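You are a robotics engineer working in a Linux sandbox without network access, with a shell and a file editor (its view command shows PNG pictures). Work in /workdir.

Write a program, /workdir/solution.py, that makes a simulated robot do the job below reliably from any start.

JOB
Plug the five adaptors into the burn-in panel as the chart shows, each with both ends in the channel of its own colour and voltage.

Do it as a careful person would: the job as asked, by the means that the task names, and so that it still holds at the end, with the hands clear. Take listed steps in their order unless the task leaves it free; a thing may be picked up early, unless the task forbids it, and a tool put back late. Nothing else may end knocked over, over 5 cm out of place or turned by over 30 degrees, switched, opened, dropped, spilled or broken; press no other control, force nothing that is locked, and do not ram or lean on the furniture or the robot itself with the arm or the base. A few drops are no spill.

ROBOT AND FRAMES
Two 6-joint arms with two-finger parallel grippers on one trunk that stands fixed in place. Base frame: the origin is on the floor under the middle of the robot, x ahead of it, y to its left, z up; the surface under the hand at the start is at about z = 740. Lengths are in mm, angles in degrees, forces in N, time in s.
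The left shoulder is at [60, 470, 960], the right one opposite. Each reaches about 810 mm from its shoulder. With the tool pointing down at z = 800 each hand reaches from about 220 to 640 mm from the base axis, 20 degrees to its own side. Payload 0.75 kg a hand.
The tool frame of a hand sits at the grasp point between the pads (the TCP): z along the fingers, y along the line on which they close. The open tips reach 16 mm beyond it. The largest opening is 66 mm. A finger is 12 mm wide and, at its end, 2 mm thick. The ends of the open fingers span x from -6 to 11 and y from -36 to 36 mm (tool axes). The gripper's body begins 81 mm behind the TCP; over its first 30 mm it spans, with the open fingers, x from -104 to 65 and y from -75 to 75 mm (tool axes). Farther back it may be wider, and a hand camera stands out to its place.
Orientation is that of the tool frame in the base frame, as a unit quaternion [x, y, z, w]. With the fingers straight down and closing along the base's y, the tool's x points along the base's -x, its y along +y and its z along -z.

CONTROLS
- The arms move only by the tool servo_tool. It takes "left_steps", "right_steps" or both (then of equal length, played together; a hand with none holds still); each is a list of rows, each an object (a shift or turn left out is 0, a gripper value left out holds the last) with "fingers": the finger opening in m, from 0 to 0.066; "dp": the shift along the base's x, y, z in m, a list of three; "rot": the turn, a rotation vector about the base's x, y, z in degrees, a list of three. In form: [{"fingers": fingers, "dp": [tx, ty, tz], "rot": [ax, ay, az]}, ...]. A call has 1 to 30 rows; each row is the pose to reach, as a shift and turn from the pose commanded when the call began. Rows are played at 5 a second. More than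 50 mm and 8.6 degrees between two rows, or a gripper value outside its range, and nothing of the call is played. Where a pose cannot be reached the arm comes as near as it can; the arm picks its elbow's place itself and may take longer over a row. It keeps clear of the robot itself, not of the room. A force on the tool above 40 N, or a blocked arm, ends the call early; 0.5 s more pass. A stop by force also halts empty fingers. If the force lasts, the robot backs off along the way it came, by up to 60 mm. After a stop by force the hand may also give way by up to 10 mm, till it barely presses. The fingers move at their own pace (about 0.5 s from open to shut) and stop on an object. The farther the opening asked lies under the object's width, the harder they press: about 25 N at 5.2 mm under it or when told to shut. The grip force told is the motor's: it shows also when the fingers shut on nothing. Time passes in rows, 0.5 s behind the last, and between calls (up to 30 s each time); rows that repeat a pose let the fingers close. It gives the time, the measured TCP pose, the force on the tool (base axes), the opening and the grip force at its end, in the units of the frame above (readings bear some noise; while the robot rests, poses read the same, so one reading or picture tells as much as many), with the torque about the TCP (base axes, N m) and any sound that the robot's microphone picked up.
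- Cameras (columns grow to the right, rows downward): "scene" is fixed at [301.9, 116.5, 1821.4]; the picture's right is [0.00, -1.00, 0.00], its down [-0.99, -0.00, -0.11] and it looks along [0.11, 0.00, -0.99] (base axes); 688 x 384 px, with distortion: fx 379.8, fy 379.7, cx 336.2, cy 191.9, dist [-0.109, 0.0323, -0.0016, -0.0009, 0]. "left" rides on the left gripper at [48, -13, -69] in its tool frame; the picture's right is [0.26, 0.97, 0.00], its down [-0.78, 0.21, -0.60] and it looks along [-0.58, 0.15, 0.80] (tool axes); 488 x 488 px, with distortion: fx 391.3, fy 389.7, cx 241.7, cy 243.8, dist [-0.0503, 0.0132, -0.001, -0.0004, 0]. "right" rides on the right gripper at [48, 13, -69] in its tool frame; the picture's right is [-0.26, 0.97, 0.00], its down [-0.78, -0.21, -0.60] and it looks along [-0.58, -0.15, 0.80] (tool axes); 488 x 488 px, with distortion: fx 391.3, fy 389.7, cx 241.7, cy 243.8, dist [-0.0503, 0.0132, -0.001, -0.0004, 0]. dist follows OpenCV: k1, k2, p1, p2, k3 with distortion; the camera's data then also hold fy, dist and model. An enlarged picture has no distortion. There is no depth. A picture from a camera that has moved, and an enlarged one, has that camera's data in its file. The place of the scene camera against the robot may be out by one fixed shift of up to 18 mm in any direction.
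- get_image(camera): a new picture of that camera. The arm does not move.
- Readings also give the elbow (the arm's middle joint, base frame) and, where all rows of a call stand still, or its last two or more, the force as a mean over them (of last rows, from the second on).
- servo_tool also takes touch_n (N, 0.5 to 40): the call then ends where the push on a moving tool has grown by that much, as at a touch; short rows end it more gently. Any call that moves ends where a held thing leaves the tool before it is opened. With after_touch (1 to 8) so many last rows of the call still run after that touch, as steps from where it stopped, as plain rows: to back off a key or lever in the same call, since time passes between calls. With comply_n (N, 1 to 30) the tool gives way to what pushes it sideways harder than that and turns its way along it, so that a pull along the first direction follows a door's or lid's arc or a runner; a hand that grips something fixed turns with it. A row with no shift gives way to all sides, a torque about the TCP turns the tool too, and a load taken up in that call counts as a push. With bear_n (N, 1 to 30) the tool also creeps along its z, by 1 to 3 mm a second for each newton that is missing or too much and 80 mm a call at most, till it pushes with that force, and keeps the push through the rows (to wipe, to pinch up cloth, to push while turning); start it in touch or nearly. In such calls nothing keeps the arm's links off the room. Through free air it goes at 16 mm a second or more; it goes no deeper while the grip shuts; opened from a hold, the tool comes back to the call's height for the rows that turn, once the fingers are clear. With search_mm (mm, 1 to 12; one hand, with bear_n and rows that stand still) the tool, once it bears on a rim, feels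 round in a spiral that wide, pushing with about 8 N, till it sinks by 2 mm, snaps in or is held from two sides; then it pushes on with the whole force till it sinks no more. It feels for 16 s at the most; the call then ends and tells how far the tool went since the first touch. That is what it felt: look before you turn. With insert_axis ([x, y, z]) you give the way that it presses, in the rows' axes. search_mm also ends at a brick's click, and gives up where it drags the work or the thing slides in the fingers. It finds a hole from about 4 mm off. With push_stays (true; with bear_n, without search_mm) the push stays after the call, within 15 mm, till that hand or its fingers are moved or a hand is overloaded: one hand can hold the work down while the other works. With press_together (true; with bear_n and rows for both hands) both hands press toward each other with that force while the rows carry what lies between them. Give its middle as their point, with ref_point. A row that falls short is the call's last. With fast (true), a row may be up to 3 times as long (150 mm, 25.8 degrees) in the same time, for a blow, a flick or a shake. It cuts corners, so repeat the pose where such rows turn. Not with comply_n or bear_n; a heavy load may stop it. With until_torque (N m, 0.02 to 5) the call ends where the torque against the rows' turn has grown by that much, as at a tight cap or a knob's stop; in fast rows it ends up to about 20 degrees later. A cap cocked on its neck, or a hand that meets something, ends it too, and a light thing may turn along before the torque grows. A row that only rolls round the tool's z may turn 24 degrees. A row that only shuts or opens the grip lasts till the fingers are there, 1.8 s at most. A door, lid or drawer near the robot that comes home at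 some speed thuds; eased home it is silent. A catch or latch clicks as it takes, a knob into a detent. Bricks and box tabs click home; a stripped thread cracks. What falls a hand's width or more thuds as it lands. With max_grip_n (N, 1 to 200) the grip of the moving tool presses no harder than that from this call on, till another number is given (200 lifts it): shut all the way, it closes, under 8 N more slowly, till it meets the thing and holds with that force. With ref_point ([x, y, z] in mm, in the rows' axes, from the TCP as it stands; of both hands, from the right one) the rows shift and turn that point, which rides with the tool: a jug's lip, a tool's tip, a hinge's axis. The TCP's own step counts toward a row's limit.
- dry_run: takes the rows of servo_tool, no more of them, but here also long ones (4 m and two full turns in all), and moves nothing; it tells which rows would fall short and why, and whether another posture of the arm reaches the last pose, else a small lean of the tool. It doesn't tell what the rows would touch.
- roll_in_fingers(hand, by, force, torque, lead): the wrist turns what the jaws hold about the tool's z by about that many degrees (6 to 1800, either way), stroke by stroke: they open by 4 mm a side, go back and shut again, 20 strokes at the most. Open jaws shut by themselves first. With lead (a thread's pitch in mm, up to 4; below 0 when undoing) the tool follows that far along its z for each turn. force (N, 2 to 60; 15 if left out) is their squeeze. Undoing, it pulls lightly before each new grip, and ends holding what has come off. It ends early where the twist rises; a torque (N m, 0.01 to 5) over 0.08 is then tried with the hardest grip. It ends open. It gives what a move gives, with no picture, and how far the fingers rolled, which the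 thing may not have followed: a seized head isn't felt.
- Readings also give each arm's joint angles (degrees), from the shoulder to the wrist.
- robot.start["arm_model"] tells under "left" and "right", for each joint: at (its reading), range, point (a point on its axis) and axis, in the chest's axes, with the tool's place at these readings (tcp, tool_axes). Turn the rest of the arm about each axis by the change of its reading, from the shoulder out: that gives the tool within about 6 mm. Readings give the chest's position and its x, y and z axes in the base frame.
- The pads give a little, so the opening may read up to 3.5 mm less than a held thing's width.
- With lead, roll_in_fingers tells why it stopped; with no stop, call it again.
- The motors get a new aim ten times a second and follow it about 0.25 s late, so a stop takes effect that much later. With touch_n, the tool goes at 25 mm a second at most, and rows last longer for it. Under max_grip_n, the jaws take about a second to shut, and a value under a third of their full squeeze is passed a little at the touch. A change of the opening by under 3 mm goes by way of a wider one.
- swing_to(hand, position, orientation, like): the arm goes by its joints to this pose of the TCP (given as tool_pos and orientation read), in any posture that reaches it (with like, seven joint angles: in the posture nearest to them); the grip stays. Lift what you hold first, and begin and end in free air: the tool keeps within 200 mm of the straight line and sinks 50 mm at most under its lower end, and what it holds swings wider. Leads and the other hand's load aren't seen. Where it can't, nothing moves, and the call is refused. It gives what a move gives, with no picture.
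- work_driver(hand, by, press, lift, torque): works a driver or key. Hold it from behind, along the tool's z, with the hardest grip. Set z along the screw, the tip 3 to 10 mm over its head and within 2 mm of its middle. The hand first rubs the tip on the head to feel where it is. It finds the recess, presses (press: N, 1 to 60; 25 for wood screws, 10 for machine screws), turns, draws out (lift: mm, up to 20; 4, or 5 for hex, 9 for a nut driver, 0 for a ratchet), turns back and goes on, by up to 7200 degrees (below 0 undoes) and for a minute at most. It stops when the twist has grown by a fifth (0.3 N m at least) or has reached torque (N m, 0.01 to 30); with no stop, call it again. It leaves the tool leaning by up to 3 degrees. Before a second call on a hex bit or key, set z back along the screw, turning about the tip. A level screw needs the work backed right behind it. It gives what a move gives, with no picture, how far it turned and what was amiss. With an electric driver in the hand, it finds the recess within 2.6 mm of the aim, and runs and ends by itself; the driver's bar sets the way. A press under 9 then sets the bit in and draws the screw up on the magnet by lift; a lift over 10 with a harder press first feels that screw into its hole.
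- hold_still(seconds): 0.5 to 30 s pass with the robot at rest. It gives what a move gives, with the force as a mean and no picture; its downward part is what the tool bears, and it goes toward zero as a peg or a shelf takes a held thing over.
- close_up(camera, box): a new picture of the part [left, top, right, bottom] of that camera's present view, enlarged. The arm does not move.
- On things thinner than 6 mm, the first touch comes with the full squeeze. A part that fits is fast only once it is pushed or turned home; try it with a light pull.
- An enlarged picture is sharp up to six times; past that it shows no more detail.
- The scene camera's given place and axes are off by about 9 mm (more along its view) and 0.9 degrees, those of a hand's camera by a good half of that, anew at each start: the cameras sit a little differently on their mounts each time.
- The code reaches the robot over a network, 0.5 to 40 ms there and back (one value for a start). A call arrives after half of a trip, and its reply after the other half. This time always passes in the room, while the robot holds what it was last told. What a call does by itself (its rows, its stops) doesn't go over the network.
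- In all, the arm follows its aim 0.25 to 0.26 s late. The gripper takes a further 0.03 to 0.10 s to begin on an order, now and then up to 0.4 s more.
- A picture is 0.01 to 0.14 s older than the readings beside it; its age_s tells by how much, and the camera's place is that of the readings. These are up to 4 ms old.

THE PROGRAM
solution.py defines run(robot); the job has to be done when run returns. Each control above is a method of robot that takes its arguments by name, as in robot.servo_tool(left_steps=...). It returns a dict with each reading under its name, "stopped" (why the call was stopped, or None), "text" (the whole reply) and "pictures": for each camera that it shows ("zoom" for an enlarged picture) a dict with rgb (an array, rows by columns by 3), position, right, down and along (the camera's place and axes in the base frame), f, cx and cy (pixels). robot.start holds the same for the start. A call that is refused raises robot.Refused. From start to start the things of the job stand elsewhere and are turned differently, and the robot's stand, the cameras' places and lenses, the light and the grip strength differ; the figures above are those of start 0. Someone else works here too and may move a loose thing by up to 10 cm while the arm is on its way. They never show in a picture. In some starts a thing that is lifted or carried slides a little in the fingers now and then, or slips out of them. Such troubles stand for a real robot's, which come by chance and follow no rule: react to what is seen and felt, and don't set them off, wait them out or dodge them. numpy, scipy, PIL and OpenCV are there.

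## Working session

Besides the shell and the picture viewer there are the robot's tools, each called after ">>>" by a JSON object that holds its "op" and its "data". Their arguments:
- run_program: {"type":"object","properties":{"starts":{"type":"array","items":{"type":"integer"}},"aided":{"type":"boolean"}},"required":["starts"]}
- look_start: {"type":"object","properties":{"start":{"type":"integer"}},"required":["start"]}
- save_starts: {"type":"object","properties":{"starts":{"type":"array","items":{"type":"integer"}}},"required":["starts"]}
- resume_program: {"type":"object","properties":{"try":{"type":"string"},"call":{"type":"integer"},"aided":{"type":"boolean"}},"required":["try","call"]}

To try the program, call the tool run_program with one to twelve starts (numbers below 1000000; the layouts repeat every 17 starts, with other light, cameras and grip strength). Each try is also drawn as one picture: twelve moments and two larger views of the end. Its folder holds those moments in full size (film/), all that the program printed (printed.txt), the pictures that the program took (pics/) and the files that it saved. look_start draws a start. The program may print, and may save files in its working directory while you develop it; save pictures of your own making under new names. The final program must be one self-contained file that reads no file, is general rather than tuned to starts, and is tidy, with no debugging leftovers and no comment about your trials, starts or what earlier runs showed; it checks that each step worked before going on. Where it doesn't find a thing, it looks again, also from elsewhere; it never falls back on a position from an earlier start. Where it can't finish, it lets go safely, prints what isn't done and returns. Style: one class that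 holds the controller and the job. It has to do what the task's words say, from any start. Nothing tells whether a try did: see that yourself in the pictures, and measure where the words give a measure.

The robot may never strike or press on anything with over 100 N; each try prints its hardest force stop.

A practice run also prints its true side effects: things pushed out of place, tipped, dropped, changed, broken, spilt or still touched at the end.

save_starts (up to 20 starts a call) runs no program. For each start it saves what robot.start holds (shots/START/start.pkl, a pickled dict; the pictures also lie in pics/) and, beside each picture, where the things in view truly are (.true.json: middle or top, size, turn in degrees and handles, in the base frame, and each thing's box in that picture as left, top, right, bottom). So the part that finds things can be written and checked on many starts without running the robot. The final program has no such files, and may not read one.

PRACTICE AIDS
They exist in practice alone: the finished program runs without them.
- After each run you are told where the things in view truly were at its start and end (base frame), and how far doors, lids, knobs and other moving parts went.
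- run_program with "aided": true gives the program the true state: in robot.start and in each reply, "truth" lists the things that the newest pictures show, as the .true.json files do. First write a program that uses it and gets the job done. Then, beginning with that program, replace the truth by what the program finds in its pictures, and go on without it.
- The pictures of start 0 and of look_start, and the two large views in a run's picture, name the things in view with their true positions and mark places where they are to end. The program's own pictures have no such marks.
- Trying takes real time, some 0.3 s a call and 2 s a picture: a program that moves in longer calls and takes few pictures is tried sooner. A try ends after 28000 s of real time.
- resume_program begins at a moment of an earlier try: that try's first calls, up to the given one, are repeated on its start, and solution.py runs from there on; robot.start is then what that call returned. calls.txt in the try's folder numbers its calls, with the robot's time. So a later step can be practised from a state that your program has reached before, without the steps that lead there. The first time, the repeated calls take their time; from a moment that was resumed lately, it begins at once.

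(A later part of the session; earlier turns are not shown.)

```bash
cd /workdir/dev; cat job.py
```

```text
# ---------------------------------------------------------------- the robot and the job

class Job:
    """A plug is named by (colour, kind).  A step that goes wrong raises RuntimeError, and is tried anew."""

    def __init__(self, robot):
        self.robot, self.reading = robot, dict(robot.start)
        self.arms = {hand: self.arm_model(hand) for hand in HANDS}
        self.places = {}                    # where the loose plugs lie
        self.hints = {}                     # the y near which a plug went missing
        self.plugged = set()
        self.snapped = False                # whether the plug in hand was heard to snap home
        self.cleared = set()                # channels whose lane has been made free
        self.bare = np.zeros((len(MAP_X), len(MAP_Y)), np.float32)      # where the table was seen to be bare

    # ------------------------------------------------------------ where the hands are

    def arm_model(self, hand):
        told, chest = self.reading["arm_model"][hand], np.array(self.reading["chest position"], float)
        axes = np.array(told["axis"], float)[JOINTS]
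        tool = frame(told["tcp"] + chest, Rotation.from_matrix(np.array(told["tool_axes"]).T).as_matrix())
        return SimpleNamespace(
            at=np.radians(told["at"])[JOINTS], limits=np.array(told["range"], float)[JOINTS], tool=tool,
            points=np.array(told["point"])[JOINTS] + chest, axes=axes / norm(axes, axis=1)[:, None],
            side=1 if hand == "left" else -1, slack=np.zeros(6), offset=np.zeros(3), skew=np.eye(3),
            anchored_at=None, mount=None, grey=None, plug=None, held=None)

    def forward(self, hand, joints):
        """The tool's pose in the base frame at these joint angles, and its Jacobian."""
        arm, pose, axes, points = self.arms[hand], np.eye(4), [], []
        for axis, point, angle in zip(arm.axes, arm.points, joints - arm.at):
            axes.append(pose[:3, :3] @ axis)
            points.append(carry(pose, point))
            rotation = turn(np.degrees(angle) * axis)
            pose = pose @ frame(point - rotation @ point, rotation)
        pose = pose @ arm.tool
        return pose, np.vstack([np.cross(axes, pose[:3, 3] - points).T, np.transpose(axes)])

    def inverse(self, hand, tool, joints):
        """The joint angles near the given ones that reach the tool's pose, and how far they miss it."""
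        for _ in range(30):
            pose, jacobian = self.forward(hand, joints)
            change, miss = joint_step(jacobian, pose, tool)
            if miss < 0.02:
                break
            joints = joints + change * min(1, 0.4 / abs(change).max())
        return joints, miss

    def tool(self, hand):
        return frame(self.reading[hand + "_tool_pos"], Rotation.from_quat(self.reading[hand + "_orientation"]).as_matrix())

    def joints(self, hand):
        return self.inverse(hand, self.tool(hand), np.radians(self.reading[hand + "_joint angles"])[JOINTS])[0]

    def opening(self, hand):
        return self.reading[hand + "_gripper_width"]

    def pose(self, hand):
        """The hand's frame: what the motors read, put right by what the camera last saw."""
        arm = self.arms[hand]
        return frame(arm.offset) @ self.tool(hand) @ frame(TIPS, arm.skew)

    def tool_for(self, hand, pose):
        arm = self.arms[hand]
        return frame(-arm.offset) @ pose @ inv(frame(TIPS, arm.skew))

    def anchor(self, hand, camera):
        arm = self.arms[hand]
        true, read = camera @ inv(arm.mount), self.tool(hand) @ frame(TIPS)
        arm.offset, arm.skew = true[:3, 3] - read[:3, 3], read[:3, :3].T @ true[:3, :3]
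        arm.anchored_at = self.tool(hand)

    # ------------------------------------------------------------ moving

    def servo(self, hand, rows):
        reply = self.robot.servo_tool(**{hand + "_steps": rows})
        self.reading.update(reply)
        self.snapped |= "snap" in str(reply.get("heard"))
        arm = self.arms[hand]
        if arm.plug and self.opening(hand) < SHAPES[arm.plug[1]].half_width:
            self.hints[arm.plug], arm.plug = self.pose(hand)[1, 3], None
            arm.slack = 0 * arm.slack
            raise RuntimeError("the plug slipped out of the fingers")
        if self.reading["stopped"]:
            arm.slack = 0 * arm.slack
            raise RuntimeError(self.reading["stopped"])

    def grip(self, hand, opening):
        self.servo(hand, [{"fingers": opening / 1000}] * 2)

    def move(self, hand, *poses, fingers=None, push=None):
        """Moves through the poses.  Each joint is aimed past the last by its friction, and by what it
        yields under a push (N) toward the panel; slack is how far its aim lies from where it is."""
        arm, joints = self.arms[hand], self.joints(hand)
        path = [self.tool(hand), *(self.tool_for(hand, pose) for pose in poses)]
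        goal = self.inverse(hand, path[-1], joints)[0]
        jacobian = self.forward(hand, goal)[1]
        last_leg, band = joint_step(jacobian, *path[-2:])[0], STICK_BAND + LOAD_BAND * abs(jacobian[2])
        aim = goal + np.where(abs(last_leg) > band / 15, np.sign(last_leg) * band, np.clip(arm.slack, -band, band) / 2)
        aim += jacobian[0] * (push or 0) / STIFFNESS
        path[0], path[-1] = self.forward(hand, joints + arm.slack)[0], self.forward(hand, aim)[0]
        rows = rows_along(path, 8 if push is not None else 22 if arm.plug else 36)
        if fingers is not None:
            rows[len(rows) // 2]["fingers"] = fingers / 1000
        self.servo(hand, rows)
        arrived = self.joints(hand)
        arm.slack = aim - arrived
        if push is None:
            moved, play = last_leg + arrived - goal, band + np.radians(0.2)
            slid = ramp(np.degrees(abs(moved)), 0.05, 0.25) * (0.3 + 0.4 * ramp(np.degrees(abs(arrived - joints).max()), 2, 10))
            arm.slack = np.clip(arm.slack + slid * (np.sign(moved) * band - arm.slack), -play, play)

    def settle(self, hand, pose, tolerance, tries=4):
        for _ in range(tries):
            if (abs(self.pose(hand)[:3, 3] - pose[:3, 3]) < tolerance).all():
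                break
            self.move(hand, pose)

    def travel(self, hand, pose, fingers=None):
        """Goes to the pose over the top of all plugs and leads."""
        def above(pose):
            x, y, z = pose[:3, 3]
            return frame((min(x, -60), y, max(z, CRUISE)), pose[:3, :3])

        here = self.pose(hand)
        far = norm((here - pose)[:2, 3]) > 30
        self.move(hand, *(above(end) for end in (here, pose) if far and end[2, 3] < CRUISE), pose, fingers=fingers)

    def rest(self, hand):
        pose = frame((-200, 270 if hand == "left" else -420, 190), attitude(0, 0))
        if norm((self.pose(hand) - pose)[:3, 3]) > 40:
            self.travel(hand, pose, OPEN)

    def give_way_to(self, hand):
        self.rest(HANDS[hand == "left"])

    # ------------------------------------------------------------ what the arms can reach

    def strain(self, hand, pose):
        """How awkward the pose is; infinite where it is out of reach or the gripper would meet the panel."""
        arm = self.arms[hand]
        x, y, z = carry(pose, GRIPPER_BODY).T
        if np.max([-x, z - PANEL_HEIGHT, abs(y) - PANEL_HALF_WIDTH - 6], 0).min() < 3:
            return np.inf
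        tool = self.tool_for(hand, pose)
        ahead, aside = (tool[:3, 3] - arm.points[0])[:2]
        bearing = -arm.side * np.degrees(np.arctan2(aside, ahead))
        joints, miss = self.inverse(hand, tool, np.radians([bearing, 35, 85, 0, 45, bearing]))
        joints = np.degrees(joints)
        spare = np.minimum(joints - arm.limits[:, 0], arm.limits[:, 1] - joints)
        if miss > 1 or (spare < [3, 3, 14, 10, 5, 10]).any():
            return np.inf
        return 3 * ramp(spare[1], 12, 3) + 3 * ramp(abs(joints[4]), 25, 5) + 2 * ramp(abs(joints[3]), 45, 110)

    def best_tilt(self, hand, kind, *places):
        """The easiest tilt at which the hand can hold a plug in all these places, or None."""
        best = (np.inf, None)
        for tilt in sorted(range(12, 43, 3), key=lambda tilt: abs(tilt - 25)):
            cost = abs(tilt - 25) / 12
            for place in places:
                if cost < best[0]:
                    cost += self.strain(hand, place @ hold_on(kind, tilt))
            best = (cost, tilt) if cost < best[0] else best
        return best[1]

    def hands_for(self, y):
        """Both hands, the nearer to this y first."""
        return sorted(HANDS, key=lambda hand: abs(self.arms[hand].points[0, 1] + self.arms[hand].offset[1] - y))

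    def middle(self):
        """The y that lies straight ahead of the robot, where both hands reach."""
        return np.mean([self.arms[hand].offset[1] for hand in HANDS])

    # ------------------------------------------------------------ looking

    def picture(self, hand):
        return make_view(self.robot.get_image(camera=hand)["pictures"][hand])

    def calibrate(self, hand):
        """Finds the panel, and how the camera sits on the hand."""
        arm, view = self.arms[hand], make_view(self.robot.start["pictures"][hand])
        for place in ((380, 260, 1020), (340, 150, 980), (400, 340, 1050), None):
            rated = inv(self.tool(hand) @ frame(TIPS)) @ view.read
            view.hidden = cover(view, [(inv(rated), solid) for solid in finger_solids(OPEN, 70)], 20)
            panel = find_panel(view) if self.opening(hand) > OPEN - 2 else None
            if panel:
                def mounted(x):
                    return frame(x[:3]) @ rated @ frame(rotation=turn(x[3:]))

                arm.grey = panel_grey(view, panel.camera)
                fingers = fit_solids(view, lambda x: inv(mounted(x)), [(solid, likeness(view, "black"), 4) for solid in finger_solids(OPEN)],
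                                     [4, 4, 4, 0.3, 0.3, 0.3], (45, 35, 25, 18, 12, 8, 5, 3, 2))
                if fingers.share > 0.6:
                    arm.mount = mounted(fingers.x)
                    return self.anchor(hand, panel.camera)
            if place is None:
                raise RuntimeError("the panel was not found")
            self.move(hand, frame(np.multiply(place, (1, arm.side, 1)), attitude(0, 0)), fingers=OPEN)
            view = self.picture(hand)

    def look(self, hand):
        """Takes a picture, and puts the hand's pose right by the panel's print where enough of it shows.
        The farther the hand has gone since, the more its readings may be out."""
        arm, view = self.arms[hand], self.picture(hand)
        view.fingers = cover(view, [(inv(arm.mount), solid) for solid in finger_solids(self.opening(hand), 70)], 4)
        view.camera = self.pose(hand) @ arm.mount
        plugs = [(socket_pose(*plug), plug[1]) for plug in self.plugged]
        plugs += [(self.pose(hand) @ arm.held, arm.plug[1])] if arm.plug else []
        view.hidden = view.fingers | cover(view, [(inv(view.camera) @ pose, SOLIDS[kind]) for pose, kind in plugs], 5)
        gone = inv(arm.anchored_at) @ self.tool(hand)
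        doubt = min(6, 1 + norm(gone[:3, 3]) / 45 + norm(turn_of(gone)) / 7)
        view.panel = match_panel(view, view.camera, doubt, 0.38 * doubt)
        if view.panel.share < 0.85 and doubt < 5:
            view.panel = max(view.panel, match_panel(view, view.camera, 6, 2.5), key=lambda fit: fit.count)
        view.anchored = view.panel.count >= min(25, 8 * doubt) and view.panel.share > 0.6
        if view.anchored:
            view.camera = view.panel.camera
            self.anchor(hand, view.camera)
            grey = panel_grey(view, view.camera)
            arm.grey = arm.grey if grey is None else grey
        balance(view, arm.grey)
        view.off_table = view.hidden | cover(view, [(inv(view.camera), PANEL_SOLID)], 1)
        uv, shown = table_pixels(view, MAP_X, MAP_Y, 2)
        shown &= sample(view.off_table, uv) == 0
        marking = sample(likeness(view, "white"), uv) * (abs(MAP_Y) > PANEL_HALF_WIDTH + 30)
        self.bare[shown] = np.maximum(sample(likeness(view, "table"), uv), marking)[shown]
        return view

    def loose(self):
        return [(colour, kind) for colour in COLOURS for kind in SHAPES if (colour, kind) not in self.plugged]

    def survey(self, y, x=-195):
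        """Looks down on the table from over this place, and notes where the loose plugs lie."""
        hand = self.hands_for(y)[0]
        self.give_way_to(hand)
        self.travel(hand, frame((x, y, 170), attitude(0, 5)), OPEN)
        view = self.look(hand)
        for plug in self.loose():
            found = find_lying(view, plug, self.places.get(plug))
            if found:
                self.places[plug] = found.pose

    def search(self, plug):
        """Makes sure that the plug's place is known, looking from ever more sides."""
        for x, ys in ((-195, SURVEY), (-140, (320, 160, 10, -110, -240, -380)), (-265, (270, 110, -50, -190, -340))):
            for y in sorted(ys, key=lambda y: abs(y - self.hints.get(plug, 0))):
                if plug in self.places:
                    return
                self.survey(y, x)
        if plug not in self.places:
            raise RuntimeError("the plug was not found")

    def measure_hold(self, hand):
        """Sees how the plug sits between the fingers, where it may have slid."""
        arm, view = self.arms[hand], self.look(hand)
        colour, kind = arm.plug
        hidden = view.fingers
        if colour == "black":
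            hidden = hidden | cover(view, [(inv(view.camera) @ socket_pose(colour, "load"), box([0], (-9, 9), (-9, 9)))], 2)
        expected = self.pose(hand) @ arm.held
        fits = [fit_plug(view, arm.plug, expected, [3, 0.4, 3, 0.5, 4, 0.5], reaches, hidden)
                for reaches in ((1.5, 1, 0.5, 0), (7, 5, 3, 2, 1, 0.5, 0))]
        fit = fits[fits[1].count > fits[0].count + 2]
        if fit.share > (0.35 if colour == "white" else 0.55):
            arm.held = inv(self.pose(hand)) @ fit.pose
        return fit

    def measure_gap(self, hand, plug):
        """How far the plug stands out from home, or None where it does not show in its socket."""
        self.plugged.add(plug)
        view = self.look(hand)
        self.plugged.discard(plug)
        fit = max((fit_plug(view, plug, frame((-gap, 0, 0)) @ socket_pose(*plug), [3, 0.4, 0.4, 1, 1.5, 1], (2, 1, 0.5, 0), view.fingers)
                   for gap in (0, 3, 6)), key=lambda fit: fit.count)
        return (-fit.pose[0, 3] if view.anchored and fit.share > 0.4 else None), fit

    # ------------------------------------------------------------ handling a plug

    def close_on(self, hand, plug, place):
        """Shuts the fingers, and takes the plug to lie square between them."""
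        arm, width = self.arms[hand], 2 * SHAPES[plug[1]].half_width
        self.grip(hand, 0)
        if not width - 3.6 < self.opening(hand) < width + 5:
            self.grip(hand, width + 2 * FINGER_PLAY)
            raise RuntimeError(f"the fingers shut to {self.opening(hand)} mm, not on the plug")
        grasp = inv(place) @ self.pose(hand)
        tilt = np.degrees(np.arctan2(grasp[0, 2], -grasp[2, 2]))
        arm.plug, arm.held = plug, inv(frame(grasp[:3, 3] * [1, 0, 1], attitude(0, tilt)))
        self.hints[plug] = place[1, 3]
        if self.opening(hand) > width - 0.15:
            raise RuntimeError("a lead is caught between the fingers and the plug")

    def pick_up(self, hand, plug, tilt):
        shape, hold = SHAPES[plug[1]], hold_on(plug[1], tilt)
        self.give_way_to(hand)
        expected = self.places.pop(plug)
        self.hints[plug] = expected[1, 3]
        self.travel(hand, expected @ hold @ frame((12, 0, -68)), OPEN)
        found = find_lying(self.look(hand), plug, expected)
        if not found:
            raise RuntimeError("the plug is not where it was")
        self.places[plug] = found.pose
        if norm((found.pose - expected)[:2, 3]) > 25 or self.strain(hand, found.pose @ hold) == np.inf:
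            raise RuntimeError("the plug has been moved")
        self.move(hand, found.pose @ hold @ frame((0, 0, -26)), fingers=2 * (shape.half_width + FINGER_PLAY))
        found = fit_lying(self.look(hand), plug, self.places.pop(plug))
        if found.share < 0.4:
            raise RuntimeError("the plug has been moved")
        self.settle(hand, found.pose @ hold, (2, 2, 1.3))
        self.close_on(hand, plug, found.pose)

    def let_go(self, hand):
        """Opens the fingers, and draws back to where the camera sees the plug."""
        arm = self.arms[hand]
        width, arm.plug = 2 * SHAPES[arm.plug[1]].half_width, None
        self.grip(hand, width + 2 * FINGER_PLAY)
        self.move(hand, self.pose(hand) @ frame((0, 0, -30)), self.pose(hand) @ frame((12, 0, -68)), fingers=OPEN)

    def lay_down(self, hand, place):
        arm = self.arms[hand]
        plug = arm.plug
        self.travel(hand, frame((0, 0, 22)) @ place @ inv(arm.held))
        self.measure_hold(hand)
        self.move(hand, frame((0, 0, 6)) @ place @ inv(arm.held))
        self.settle(hand, place @ inv(arm.held), (5, 5, 1.5), 2)
        self.hints[plug] = place[1, 3]
        self.let_go(hand)
        found = find_lying(self.look(hand), plug, place)
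        if found:
            self.places[plug] = found.pose

    def depth(self, hand):
        """How deep the held plug's pins are in its socket, and how far to the left and above it."""
        arm = self.arms[hand]
        return (self.pose(hand) @ arm.held - socket_pose(*arm.plug))[:3, 3] + [SHAPES[arm.plug[1]].pins, 0, 0]

    def at_depth(self, hand, depth, aside=(0, 0)):
        """The hand's pose that gives the held plug this depth."""
        arm = self.arms[hand]
        return socket_pose(*arm.plug) @ frame((depth - SHAPES[arm.plug[1]].pins, *aside)) @ inv(arm.held)

    def find_way_in(self, hand, aside):
        """Sets the pins on the socket and presses lightly; tells whether they went in."""
        self.settle(hand, self.at_depth(hand, -5, aside), (2, 1.2, 1.2))
        self.move(hand, self.at_depth(hand, -2, aside))
        aim = np.array(aside, float)
        for force in (0, 1.5, 3, 5, 8):
            self.move(hand, self.at_depth(hand, max(self.depth(hand)[0], -2) + 2.5, aim), push=force)
            if self.depth(hand)[0] > 4.5:
                return True
            aim += 0.6 * (aside - self.depth(hand)[1:])
        return False

    def press_home(self, hand):
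        """Pushes ever harder till the plug has snapped in or goes no deeper."""
        pins, entry = SHAPES[self.arms[hand].plug[1]].pins, self.depth(hand)
        for force in (10, 14, 18, 21, 23, 25):
            before, snapped = self.depth(hand)[0], self.snapped
            self.move(hand, self.at_depth(hand, before + np.clip(pins + 2 - before, 1, 4), entry[1:]), push=force)
            depth = self.depth(hand)
            skated, stalled = norm((depth - entry)[1:]) > 3.5, force > 20 and depth[0] < before + 0.4
            if snapped and force > 15 or skated or stalled or norm(self.reading[hand + "_contact_force"]) > 33:
                break
        self.move(hand, self.pose(hand), push=1)

    def draw_out(self, hand):
        """Takes the held plug straight back from the panel."""
        for _ in range(3):
            depth = self.depth(hand)
            if depth[0] > -3:
                self.move(hand, self.at_depth(hand, -6, depth[1:]), push=-8 * (depth[0] > 4))

    def insert(self, hand):
        arm = self.arms[hand]
        for asides in (((0, 0), (0, 0), (0, 1.8), (0, -1.8)),
                       ((0, 0), (1.6, 0), (-1.6, 0), (0, 3.4), (0, -3.4)),
                       ((0, 0), (1.5, 2), (-1.5, -2), (-1.5, 2), (1.5, -2))):
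            self.travel(hand, self.at_depth(hand, -22, (0, 28)))
            self.measure_hold(hand)
            self.move(hand, self.at_depth(hand, -12), self.at_depth(hand, -7))
            self.measure_hold(hand)
            for aside in asides:
                self.snapped = False
                if self.find_way_in(hand, aside):
                    self.press_home(hand)
                if self.snapped:
                    return
                if abs(self.depth(hand)[0]) < 6:
                    arm.offset[0] += 0.7 * (0.6 - self.depth(hand)[0])      # the pins stand on the panel's face
                self.draw_out(hand)
        raise RuntimeError("the plug did not go in")

    def confirm(self, hand, plug):
        """Sees whether the plug is fully home, and pushes it again where it is not."""
        tilt = self.best_tilt(hand, plug[1], socket_pose(*plug))
        hold = hold_on(plug[1], tilt)
        allowed = 0.8
        for shift in (0, 15, -15, 0):
            self.settle(hand, socket_pose(*plug) @ hold @ frame((12, shift, -68)), 10, 1)
            gap, _ = self.measure_gap(hand, plug)
            if gap is not None and gap < allowed:
                return self.plugged.add(plug)
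            if gap is not None:
                place = frame((-gap, 0, 0)) @ socket_pose(*plug)
                self.move(hand, place @ hold @ frame((0, 0, -26)), fingers=2 * (SHAPES[plug[1]].half_width + FINGER_PLAY))
                self.settle(hand, place @ hold, 1.2)
                self.close_on(hand, plug, place)
                self.press_home(hand)
                self.let_go(hand)
                allowed = 1.8
        raise RuntimeError("the plug is not seen to be home")

    # ------------------------------------------------------------ making room

    def free_spot(self, plug, y, usable, lanes=()):
        """A bare place near this y for which usable(place) holds, away from other plugs and hanging leads."""
        colour, kind = plug
        shape = SHAPES[kind]
        across = np.linspace(-1, 1, 17)
        body = box(np.linspace(-shape.length - 8, shape.pins + 4, 16), across * (shape.half_width + 4), [0])
        fingers = box(np.linspace(-10, 10, 6) - shape.grip_back, across * (shape.half_width + FINGER_PLAY + 8), [0])
        footprint = np.vstack([body, fingers]) + [shape.length / 2, 0, 0]
        spots = box(np.arange(-230, -70, 6), y + np.arange(-120, 121, 4), (0, -15, 15, -30, 30))
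        ways = np.exp(1j * np.radians(spots[:, 2]))
        middles = spots[:, 0] + 1j * spots[:, 1]
        points = middles[:, None] + ways[:, None] * (footprint[:, 0] + 1j * footprint[:, 1])
        cost = 600 * (1 - sample(self.bare, np.dstack([points.imag - MAP_Y[0], points.real - MAP_X[0]]) / 2).mean(1))
        cost += abs(spots[:, 1] - y) + 0.25 * abs(spots[:, 0] + 110) + 0.8 * abs(spots[:, 2])
        for other, place in self.places.items():
            if other != plug:
                size = SHAPES[other[1]]
                seen = (complex(*carry(place, (-size.length / 2, 0, 0))[:2]) - middles) / ways
                behind, beside = -seen.real, abs(seen.imag) - size.half_width
                cost += 200 * ramp(beside, shape.half_width + 28, shape.half_width + 12) * ramp(abs(behind), 80, 60)
                cost += 60 * ramp(beside, 20, 5) * (behind > -200)
        for hanging in {colour for colour, _ in self.plugged} - {colour} | set(lanes):
            cost += 150 * ramp(abs(spots[:, 1] - lane(hanging)) - 30 - shape.half_width, 26, 8)
        refused = []
        for x, y, yaw in spots[np.argsort(cost)]:
            if len(refused) > 60:
                break
            if not any(abs(x - a) + abs(y - b) + abs(yaw - c) / 2 < 14 for a, b, c in refused):
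                if usable(lying(kind, x, y, yaw)):
                    return lying(kind, x, y, yaw)
                refused.append((x, y, yaw))
        raise RuntimeError("there is no place to lay the plug")

    def shift(self, plug, y, taker=None, lanes=()):
        """Lays a plug down near this y; with a taker, where that hand can take it on to its socket."""
        self.search(plug)
        kind, place = plug[1], self.places[plug]
        for hand in self.hands_for(place[1, 3]):
            if self.best_tilt(hand, kind, place) is not None:
                def usable(spot):
                    return (not taker or self.best_tilt(taker, kind, spot, socket_pose(*plug)) is not None) \
                        and self.best_tilt(hand, kind, spot, place) is not None

                spot = self.free_spot(plug, y, usable, lanes)
                self.pick_up(hand, plug, self.best_tilt(hand, kind, place, spot))
                return self.lay_down(hand, spot)
        self.places.pop(plug)
        raise RuntimeError("no hand reaches the plug")

    def in_lane(self, y, margin=14):
        """The colours of the loose plugs that lie in a lane along this y."""
        return {colour for (colour, kind), place in self.places.items()
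                if abs(carry(place, (-SHAPES[kind].length / 2, 0, 0))[1] - y) < 30 + SHAPES[kind].half_width + margin}

    def free_side(self, colour):
        """To which side (1 left, -1 right, 0 neither) what lies in the channel's lane can be moved."""
        in_the_way = self.in_lane(lane(colour)) - {colour}
        for side in (-1, 1):
            y = lane(colour) + side * CHANNEL_PITCH
            if len(in_the_way) == 1 and not self.in_lane(y, 0) - in_the_way and all(lane(done) != y for done, _ in self.plugged):
                return side
        return 0

    def clear_lane(self, colour):
        """Moves another adaptor from under the place where this one's lead will hang."""
        side = self.free_side(colour)
        for other in self.in_lane(lane(colour)) - {colour} if side else ():
            self.survey(lane(colour) + side * 60)
            for kind in sorted(SHAPES, key=lambda kind: -side * SHAPES[kind].socket):
                y = lane(colour) + side * 100 + SHAPES[kind].socket
                if (other, kind) in self.places and side * (y - self.places[other, kind][1, 3]) > 10:
                    self.shift((other, kind), y, lanes=[colour])
        self.cleared.add(colour)

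    # ------------------------------------------------------------ the job

    def plug_in(self, plug):
        socket = socket_pose(*plug)
        hand = self.hands_for(socket[1, 3])[0]
        self.search(plug)
        tilt = self.best_tilt(hand, plug[1], self.places[plug], socket)
        if tilt is None:
            near = self.hands_for(self.places[plug][1, 3])[0] == hand and abs(self.places[plug][1, 3] - self.middle()) > 80
            y = self.places[plug][1, 3] if near else self.middle()
            self.survey(y)
            return self.shift(plug, y, hand)
        self.pick_up(hand, plug, tilt)
        self.insert(hand)
        self.let_go(hand)
        self.confirm(hand, plug)

    def next_plug(self, plugs):
        """An adaptor that is begun is finished first.  Lanes that have to be cleared go while there is room;
        the lane in which the hands pass plugs to each other goes last.  The leading end goes first."""
        def rank(plug):
            colour, kind = plug
            begun = colour in self.cleared
            blocked = bool(self.in_lane(lane(colour)) - {colour})
            passing = abs(lane(colour) - self.middle()) < CHANNEL_PITCH / 2
            ys = [place[1, 3] for (other, _), place in self.places.items() if other == colour]
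            way = np.sign(lane(colour) - np.mean(ys)) if ys else 1
            return not begun, passing, 1 - blocked if self.free_side(colour) or not blocked else 2, lane(colour), -way * SHAPES[kind].socket

        return min(plugs, key=rank)

    def recover(self):
        """Lays down what a hand still holds, and lifts the hands clear."""
        for hand, arm in self.arms.items():
            for _ in range(3):
                try:
                    if arm.plug:
                        if self.pose(hand)[2, 3] > 35:
                            self.draw_out(hand)
                        held = arm.held
                        self.lay_down(hand, self.free_spot(arm.plug, self.pose(hand)[1, 3], lambda spot: self.strain(hand, spot @ inv(held)) < np.inf))
                    if self.pose(hand)[2, 3] < 60:
                        self.move(hand, self.pose(hand) @ frame((0, 0, -68)))
                    break
                except (RuntimeError, self.robot.Refused) as trouble:
                    print(f"{hand} hand: {trouble}")

    def attempt(self, what, step, *arguments):
        try:
            step(*arguments)
            return True
        except (RuntimeError, self.robot.Refused) as trouble:
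            print(f"{what}: {trouble}")
            self.recover()
            return False

    def advance(self, plug):
        if plug[0] not in self.cleared:
            self.clear_lane(plug[0])
        self.plug_in(plug)

    def check(self, plug):
        hand = self.hands_for(socket_pose(*plug)[1, 3])[0]
        self.give_way_to(hand)
        self.travel(hand, socket_pose(*plug) @ hold_on(plug[1], self.best_tilt(hand, plug[1], socket_pose(*plug))) @ frame((12, 0, -68)), OPEN)
        self.confirm(hand, plug)

    def run(self):
        try:
            for hand in HANDS:
                self.calibrate(hand)
        except (RuntimeError, self.robot.Refused) as trouble:
            return print(f"Nothing is done: {trouble}")
        for y in SURVEY:
            self.attempt("survey", self.survey, y)
        tries = dict.fromkeys(self.loose(), 10)
        for _ in range(3):
            while plugs := [plug for plug in self.loose() if tries[plug]]:
                plug = self.next_plug(plugs)
                tries[plug] -= 1
                self.attempt(" ".join(plug), self.advance, plug)
            if all([self.attempt(" ".join(plug), self.check, plug)
                    for plug in sorted(self.plugged, key=lambda plug: socket_pose(*plug)[1, 3])]):
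                break
        for hand in HANDS:
            self.attempt(hand + " hand", self.rest, hand)
        print("Not plugged in: " + ", ".join(map(" ".join, self.loose())) if self.loose() else "All five adaptors are plugged in.")


def run(robot):
    Job(robot).run()
```

```bash
cd /workdir/dev; cat debug.py; cat tr.sh; cat ls.py; cat lib.py; nproc; free -g
```

```text
import pickle, time, os, traceback
np.set_printoptions(suppress=True, precision=1, linewidth=200)
class Debug(Job):
    def __init__(s, robot):
        super().__init__(robot); s.log=[]; s.rec=[]; s.stack=[]; s.out=open('trace.txt','w',buffering=1); s.npic=0
    def say(s,*a): print('%5.0f'%s.reading['time'],' '*len(s.stack),*a,file=s.out)
    def servo(s,hand,rows):
        try: super().servo(hand,rows)
        finally:
            if s.reading.get('heard'): s.say('HEARD',s.reading.pop('heard'))
            s.rec.append((hand,rows,{},{k:v for k,v in s.reading.items() if k not in('pictures','arm_model','truth')},s.stack[-1] if s.stack else ''))
    def picture(s,hand):
        s.pic=s.robot.get_image(camera=hand)['pictures'][hand]; return make_view(s.pic)
    def look(s,hand,*a):
        before=s.pose(hand); arm=s.arms[hand]; guess=before@arm.mount; v=super().look(hand,*a); p=s.pose(hand)
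        s.say('look',len(s.log),hand[0],v.panel.count,round(v.panel.share,2),'' if v.anchored else 'UNANCHORED',p[:3,3],'d',p[:3,3]-before[:3,3],turn_of(p@inv(before)))
        s.log.append(dict(tag=s.stack[-1] if s.stack else '',hand=hand,pic=dict(s.pic,rgb=cv2.imencode('.png',s.pic['rgb'])[1]),camera=v.camera,guess=guess,mount=arm.mount,opening=s.opening(hand),grey=arm.grey,plug=arm.plug,held=arm.held,plugged=set(s.plugged),anchored=v.anchored,places=dict(s.places),args=s.args,time=s.reading['time']))
        return v
    def move(s,hand,*poses,**k):
        super().move(hand,*poses,**k); p=s.pose(hand); e=p[:3,3]-poses[-1][:3,3]; r=turn_of(p@inv(poses[-1]))
        if s.stack and s.stack[-1] in('find_way_in','press_home','draw_out'): s.say('.',k.get('push'),s.depth(hand),s.reading[hand+'_contact_force'])
        elif norm(e)>6 or norm(r)>2.5: s.say('MISS',hand,poses[-1][:3,3],e,r,s.reading[hand+'_joint angles'])
def short(a):
    if isinstance(a,np.ndarray) and a.shape==(4,4): return '(%.0f %.0f %.0f y%.0f)'%(*a[:3,3],np.degrees(np.arctan2(a[1,0],a[0,0])))
    if isinstance(a,SimpleNamespace): return 'fit x %s n %d share %.2f shown %.2f'%(a.x,a.count,a.share,a.shown)+(' '+short(a.pose) if hasattr(a,'pose') else '')+(' score %.2f %s'%(a.score,[round(float(p),2) for p in a.parts]) if hasattr(a,'parts') else '')
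    if isinstance(a,tuple): return ' '.join(map(short,a))
    if isinstance(a,float): return '%.1f'%a
    return '' if callable(a) else str(a)
def wrap(name,enter):
    def f(s,*a,**k):
        if enter: s.say(name,short(a))
        s.stack.append(name); s.args=[x for x in a if not callable(x)]
        try: r=getattr(Job,name)(s,*a,**k)
        except RuntimeError as e:
            if not hasattr(e,'told'): e.told=1; s.say('TROUBLE',e)
            raise
        finally: s.stack.pop()
        if r is not None: s.say(name,'->',short(r))
        if name=='close_on': s.say('grip',s.opening(a[0]),inv(s.arms[a[0]].held)[:3,3])
        if name=='survey': s.say('places',*[c[:3]+k[0]+short(p) for (c,k),p in s.places.items()])
        return r
    setattr(Debug,name,f)
for n in 'survey pick_up lay_down insert confirm clear_lane plug_in recover check calibrate'.split(): wrap(n,True)
for n in 'measure_hold measure_gap find_way_in press_home draw_out free_spot close_on'.split(): wrap(n,False)
def run(robot):
    global find_lying
    j=Debug(robot); inner=find_lying
    def find_lying(v,plug,*a):
        r=inner(v,plug,*a)
        if j.stack and j.stack[-1]!='survey': j.say('found',short(r))
        return r
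    try: (EXPERIMENT if 'EXPERIMENT' in globals() else Debug.run)(j)
    finally:
        pickle.dump(j.log,open('log.pkl','wb'))
        pickle.dump((dict((k,v) for k,v in robot.start.items() if k!='pictures'),j.rec),open('rec.pkl','wb'))
#!/bin/bash
# tr.sh RUN t0 t1
awk -v a=$2 -v b=$3 '$1>=a && $1<=b' /workdir/runs/$1/trace.txt | grep -v 'places' | sed 's/fit x \[[^]]*\]//; s/; the commanded pose.*//; s/(the readings are from after the stop)//' | cut -c1-${4:-150}
import sys,pickle,cv2,numpy as np,glob
d=sorted(glob.glob('/workdir/runs/'+sys.argv[1]+'*'))[-1]; size=int(sys.argv[2]); cols=int(sys.argv[3]); tags=sys.argv[4:]
L=pickle.load(open(d+'/log.pkl','rb')); ims=[]
for i,e in enumerate(L):
    if tags and e['tag'] not in tags and str(i) not in tags: continue
    im=cv2.resize(cv2.rotate(cv2.imdecode(e['pic']['rgb'],1)[:,:,::-1],cv2.ROTATE_180),(size,size),interpolation=cv2.INTER_AREA if size<488 else cv2.INTER_CUBIC)
    cv2.putText(im,f"{i} {e['hand'][0]} {e['tag']}",(3,14),0,.5,(255,0,255),1); ims.append(im)
while len(ims)%cols: ims.append(ims[0]*0)
cv2.imwrite('/workdir/v/a.png',np.vstack([np.hstack(ims[i:i+cols]) for i in range(0,len(ims),cols)]))
exec(open('core.py').read())
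import pickle,glob
np.set_printoptions(suppress=True,precision=2,linewidth=220)
def getlog(pre): return pickle.load(open(sorted(glob.glob('../runs/'+pre+'*'))[-1]+'/log.pkl','rb'))
def viewof(e):
    v=make_view(dict(e['pic'],rgb=cv2.imdecode(e['pic']['rgb'],1))); v.camera=e['camera']; balance(v,e['grey']); return v
def draw(v,to_cam,solids,im=None,col=(255,0,255),s=1):
    im=cv2.resize((255*(v.rgb.clip(0,255)/255)**.6)[:,:,::-1].astype(np.uint8),None,fx=s,fy=s,interpolation=cv2.INTER_CUBIC) if im is None else im
    for sol in solids:
        for u in pixels(v,to_cam,outline(v,to_cam,sol,6)[0]): cv2.circle(im,tuple(int(round(a*s+(s-1)/2)) for a in u),1,col,-1)
    return im
import sys
def full(e):
    v=viewof(e); v.fingers=cover(v,[(inv(e['mount']),s) for s in finger_solids(e['opening'],70)],4); v.anchored=e['anchored']
    plugs=[(socket_pose(*p),p[1]) for p in e['plugged']]+([(v.camera@inv(e['mount'])@e['held'],e['plug'][1])] if e['plug'] else [])
    v.hidden=v.fingers|cover(v,[(inv(v.camera)@p,SOLIDS[k]) for p,k in plugs],5); v.off_table=v.hidden|cover(v,[(inv(v.camera),PANEL_SOLID)],1)
    return v
def crop(v,pose,kind,marks=None,size=400,solids=None,gamma=.6):
    T=inv(v.camera)@pose; c=pixels(v,T,[-SHAPES[kind].length/2,0,0]); r=SHAPES[kind].length*1.05*v.lens[0,0]/norm(carry(T,[-SHAPES[kind].length/2,0,0])); s=size/2/r
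    M=np.array([[-s,0,size/2+s*c[0]],[0,-s,size/2+s*c[1]]])
    im=cv2.warpAffine((255*(v.rgb.clip(0,255)/255)**gamma)[:,:,::-1].astype(np.uint8),M,(size,size),flags=cv2.INTER_CUBIC)
    for sol in solids or [SOLIDS[kind]]:
        for u in pixels(v,T,outline(v,T,sol,5)[0]): cv2.circle(im,tuple(int(round(a)) for a in M@np.r_[u,1]),1,(255,0,255),-1)
    if marks is not None:
        for u in marks: cv2.circle(im,tuple(int(round(a)) for a in M@np.r_[u,1]),1,(0,255,0),-1)
    return im
def sheet(ims,cols,name='a'):
    while len(ims)%cols: ims.append(ims[0]*0)
    cv2.imwrite(f'../v/{name}.png',np.vstack([np.hstack(ims[i:i+cols]) for i in range(0,len(ims),cols)]))
def cone(kind,r0,r1,l):
    a=np.arange(16)*np.pi/8
    return np.vstack([np.c_[0*a+x-SHAPES[kind].length,r*np.cos(a),r*np.sin(a)] for x,r in((0,r0),(-l,r1))])
2
               total        used        free      shared  buff/cache   available
Mem:               3           0           3           0           0           3
Swap:              0           0           0
```

```bash
cd /workdir/dev; ls ../runs | tail -12; ls ../runs/013_start8; ./tr.sh 013_start8 60 135 170; python ls.py 013_start8 400 4 23 24 25 26 27 28 29 30
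```

```text
008_start5
009_start5
010_start5
011_start5
012_start0
012_start3
013_start1
013_start2
013_start4
013_start6
013_start7
013_start8
calls.txt
film
film.png
log.pkl
pics
printed.txt
rec.pkl
solution.py
trace.txt
   61    look 18 l 196 1.0  [-148.9  -82.8   59.8] d [ 1.7 -0.1 -2.3] [-0.1  0.6 -0.5]
   61    found  n 47 share 0.89 shown 1.00 (-97 -79 6 y-1) score 2.59 [0.77, 0.89, 1.0, 0.97, 0.0]
   61  plug_in red load
   61   pick_up right red load 33
   64    MISS left [-200.  270.  190.] [ 6.6 -6.4 11.8] [-1.1 -0.9  1.1] [14.9, -9.6, 0.0, 120.1, 1.1, 67.0, 14.1]
   67    MISS right [-157.9  -78.1   54.3] [ -2.1  -5.6 -15.1] [-2.   0.6  0.5] [69.3, 57.5, 0.0, 53.9, -37.3, 62.1, 84.1]
   67    look 19 r 209 1.0  [-158.9  -84.1   39.1] d [ 1.1 -0.4 -0. ] [-0.8  0.8  1.1]
   67    found  n 47 share 0.89 shown 1.00 (-96 -79 6 y-1) score 2.55 [0.71, 0.89, 1.0, 1.0, 0.0]
   68    look 20 r 79 1.0  [-122.1  -81.7   20. ] d [-0.3 -0.1 -1.4] [ 0.1 -0.2  0. ]
   70    MISS right [-110.3  -78.9    3.5] [ 6.9 -2.5  4.7] [ 0.1 -0.1 -0.6] [64.5, 66.6, 0.0, 41.9, -37.4, 60.5, 82.3]
   72    grip 11.5 [-10.7   0.   -2.6]
   72   insert right
   76     look 21 r 55 0.98  [ -45.8 -277.6   83.1] d [-2.2 -2.1  1.2] [ 0.8 -0.8 -0.1]
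   76    measure_hold ->  n 57 share 0.85 shown 0.69 (-36 -278 86 y-1)
   77     look 22 r 30 0.86  [ -27.9 -277.7   52.1] d [-0.1  1.8 -0.6] [-0.5 -0.4 -0.8]
   77    measure_hold ->  n 56 share 0.85 shown 0.67 (-19 -278 55 y-1)
   78     . None [-4.6  0.5 -0. ] [-2.5, -1.2, 0.0]
   79     . None [-3.3 -0.2 -0.6] [-4.4, -3.4, 1.9]
   80     . 0 [-0.2  0.2 -0.1] [-4.3, -4.4, 1.6]
   80     . 1.5 [ 1.9  0.6 -0.3] [-6.5, -3.9, 1.3]
   81     . 3 [ 3.8  0.4 -0.1] [-9.6, -5.3, 1.0]
   82     . 5 [ 4.3  0.5 -0.1] [-10.4, -5.0, -1.3]
   83     . 8 [ 5.3  0.6 -0.4] [-13.7, -6.7, 1.1]
   83    find_way_in -> True
   84     HEARD snap
   84     . 10 [ 9.6  0.4 -0.4] [-16.1, -9.2, 1.1]
   84     . 14 [10.   0.3 -0.6] [-28.4, -14.6, 7.5]
   86     . 18 [ 9.9  0.3 -0.5] [-26.2, -12.5, 1.6]
   87     . 1 [ 9.6  0.4 -0.4] [-7.5, -3.9, -1.6]
   89   confirm right red load
   89     look 23 r 67 1.0  [ -55.2 -274.4  103.7] d [ 0.9 -0.3 -0.4] [0.4 0.1 0.5]
   89    measure_gap -> -0.4  n 46 share 0.79 shown 1.00 (0 -278 55 y-0)
   89  plug_in red mains
   89   survey -131.9
   91    MISS right [-200. -420.  190.] [4.1 0.2 7. ] [ 0.3 -0.1 -1.1] [33.5, -0.7, 0.0, 110.8, -0.7, 68.3, 34.8]
   94    MISS left [-195.  -131.9  170. ] [-2.7  1.  -8.6] [ 1.   0.4 -0.7] [61.2, 41.9, 0.0, 52.8, -5.3, 83.0, 59.4]
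   94    look 24 l 258 1.0  [-200.3 -130.4  164.5] d [-2.6  0.5  3.1] [-0.6  0.4 -1.1]
   94   free_spot -> (-96 -58 12 y15)
   94   pick_up left red mains 21
   98    look 25 l 140 1.0  [-95.8  58.7  67.5] d [ 1.9 -0.1  0.1] [-0.6 -0.9  1.1]
   98    found  n 86 share 0.96 shown 1.00 (-39 43 12 y-14) score 2.71 [0.81, 0.96, 1.0, 1.0, 0.5]
   99    look 26 l 72 1.0  [-71.2  51.8  31.3] d [-2.1  0.3 -1.3] [ 0.2 -0.3  0.3]
  101    grip 30.9 [-19.9   0.   -5.2]
  101   lay_down left (-96 -58 12 y15)
  104    MISS left [-115.   -63.7   28.8] [-1.2  5.8 -4.6] [ 1.6 -0.1 -0.2] [55.8, 46.8, 0.0, 74.5, -26.0, 54.9, 82.8]
  104     look 27 l 69 1.0  [-115.9  -58.9   25.2] d [ 0.3 -1.1  1. ] [-0.2  1.3 -0.8]
  104    measure_hold ->  n 112 share 0.95 shown 0.76 (-97 -55 31 y14)
  110    look 28 l 209 1.0  [-149.5  -76.7   64. ] d [ 1.5 -0.1 -2.7] [ 0.4 -0.1  0.3]
  110    found  n 52 share 0.57 shown 1.00 (-91 -64 12 y10) score 2.26 [0.75, 0.57, 1.0, 1.0, 0.63]
  110  plug_in red mains
  110   pick_up right red mains 36
  113    MISS left [-200.  270.  190.] [ 7.8 -4.7 11.5] [-1.3 -0.7  1. ] [14.1, -9.3, 0.0, 119.9, 1.5, 66.9, 13.4]
  116    MISS right [-161.5  -76.4   56. ] [  1.   -3.3 -11.6] [-1.4 -0.5  0.2] [69.4, 52.7, 0.0, 63.7, -42.8, 51.8, 82.5]
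  116    look 29 r 210 1.0  [-158.1  -79.8   44.2] d [ 2.4 -0.1 -0.1] [-0.8  0.9  0. ]
  116    found  n 30 share 0.32 shown 1.00 (-89 -63 12 y9) score 2.02 [0.75, 0.32, 1.0, 1.0, 0.5]
  118    look 30 r 110 1.0  [-126.6  -67.8   24. ] d [ 0.1 -0.   0.3] [0.1 0.1 0.2]
  118    TROUBLE the plug has been moved
  118  recover 
  119  plug_in red mains
  119   survey -70 -195
  122    MISS right [-200. -420.  190.] [ 4.7  1.  10.6] [ 0.5 -0.5 -1.3] [34.1, -2.1, 0.0, 111.8, -1.1, 67.3, 36.4]
  125    MISS left [-195.  -70.  170.] [-1.6  3.2 -8. ] [ 1.2  0.5 -0.4] [57.4, 29.2, 0.0, 74.9, -5.5, 73.2, 57.3]
  125    look 31 l 246 1.0  [-198.5  -66.8  164.6] d [-1.9  0.   2.6] [-1.   0.1 -0.5]
  125   pick_up right red mains 33
  128    MISS left [-200.  270.  190.] [ 0.9 -2.   5.7] [-0.8  0.3  0.6] [14.8, -8.9, 0.0, 121.2, 0.0, 66.4, 14.7]
  131    MISS right [-159.8  -72.5   58.5] [ -2.   -6.9 -13. ] [-1.7  0.1  0.4] [69.5, 54.1, 0.0, 59.7, -39.0, 56.1, 81.9]
  131    look 32 r 201 1.0  [-162.3  -79.6   45.6] d [-0.6 -0.3  0. ] [-0.3 -0.1 -0.2]
  131    found  n 25 share 0.26 shown 1.00 (-93 -60 12 y17) score 1.91 [0.7, 0.26, 1.0, 1.0, 0.5]
  132    look 33 r 125 1.0  [-122.9  -70.4   27.8] d [ 0.5  1.2 -0. ] [ 0.8 -0.4 -0.3]
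  132    TROUBLE the plug has been moved
  132  recover 
  133  plug_in red mains
  133   survey -70 -195
```

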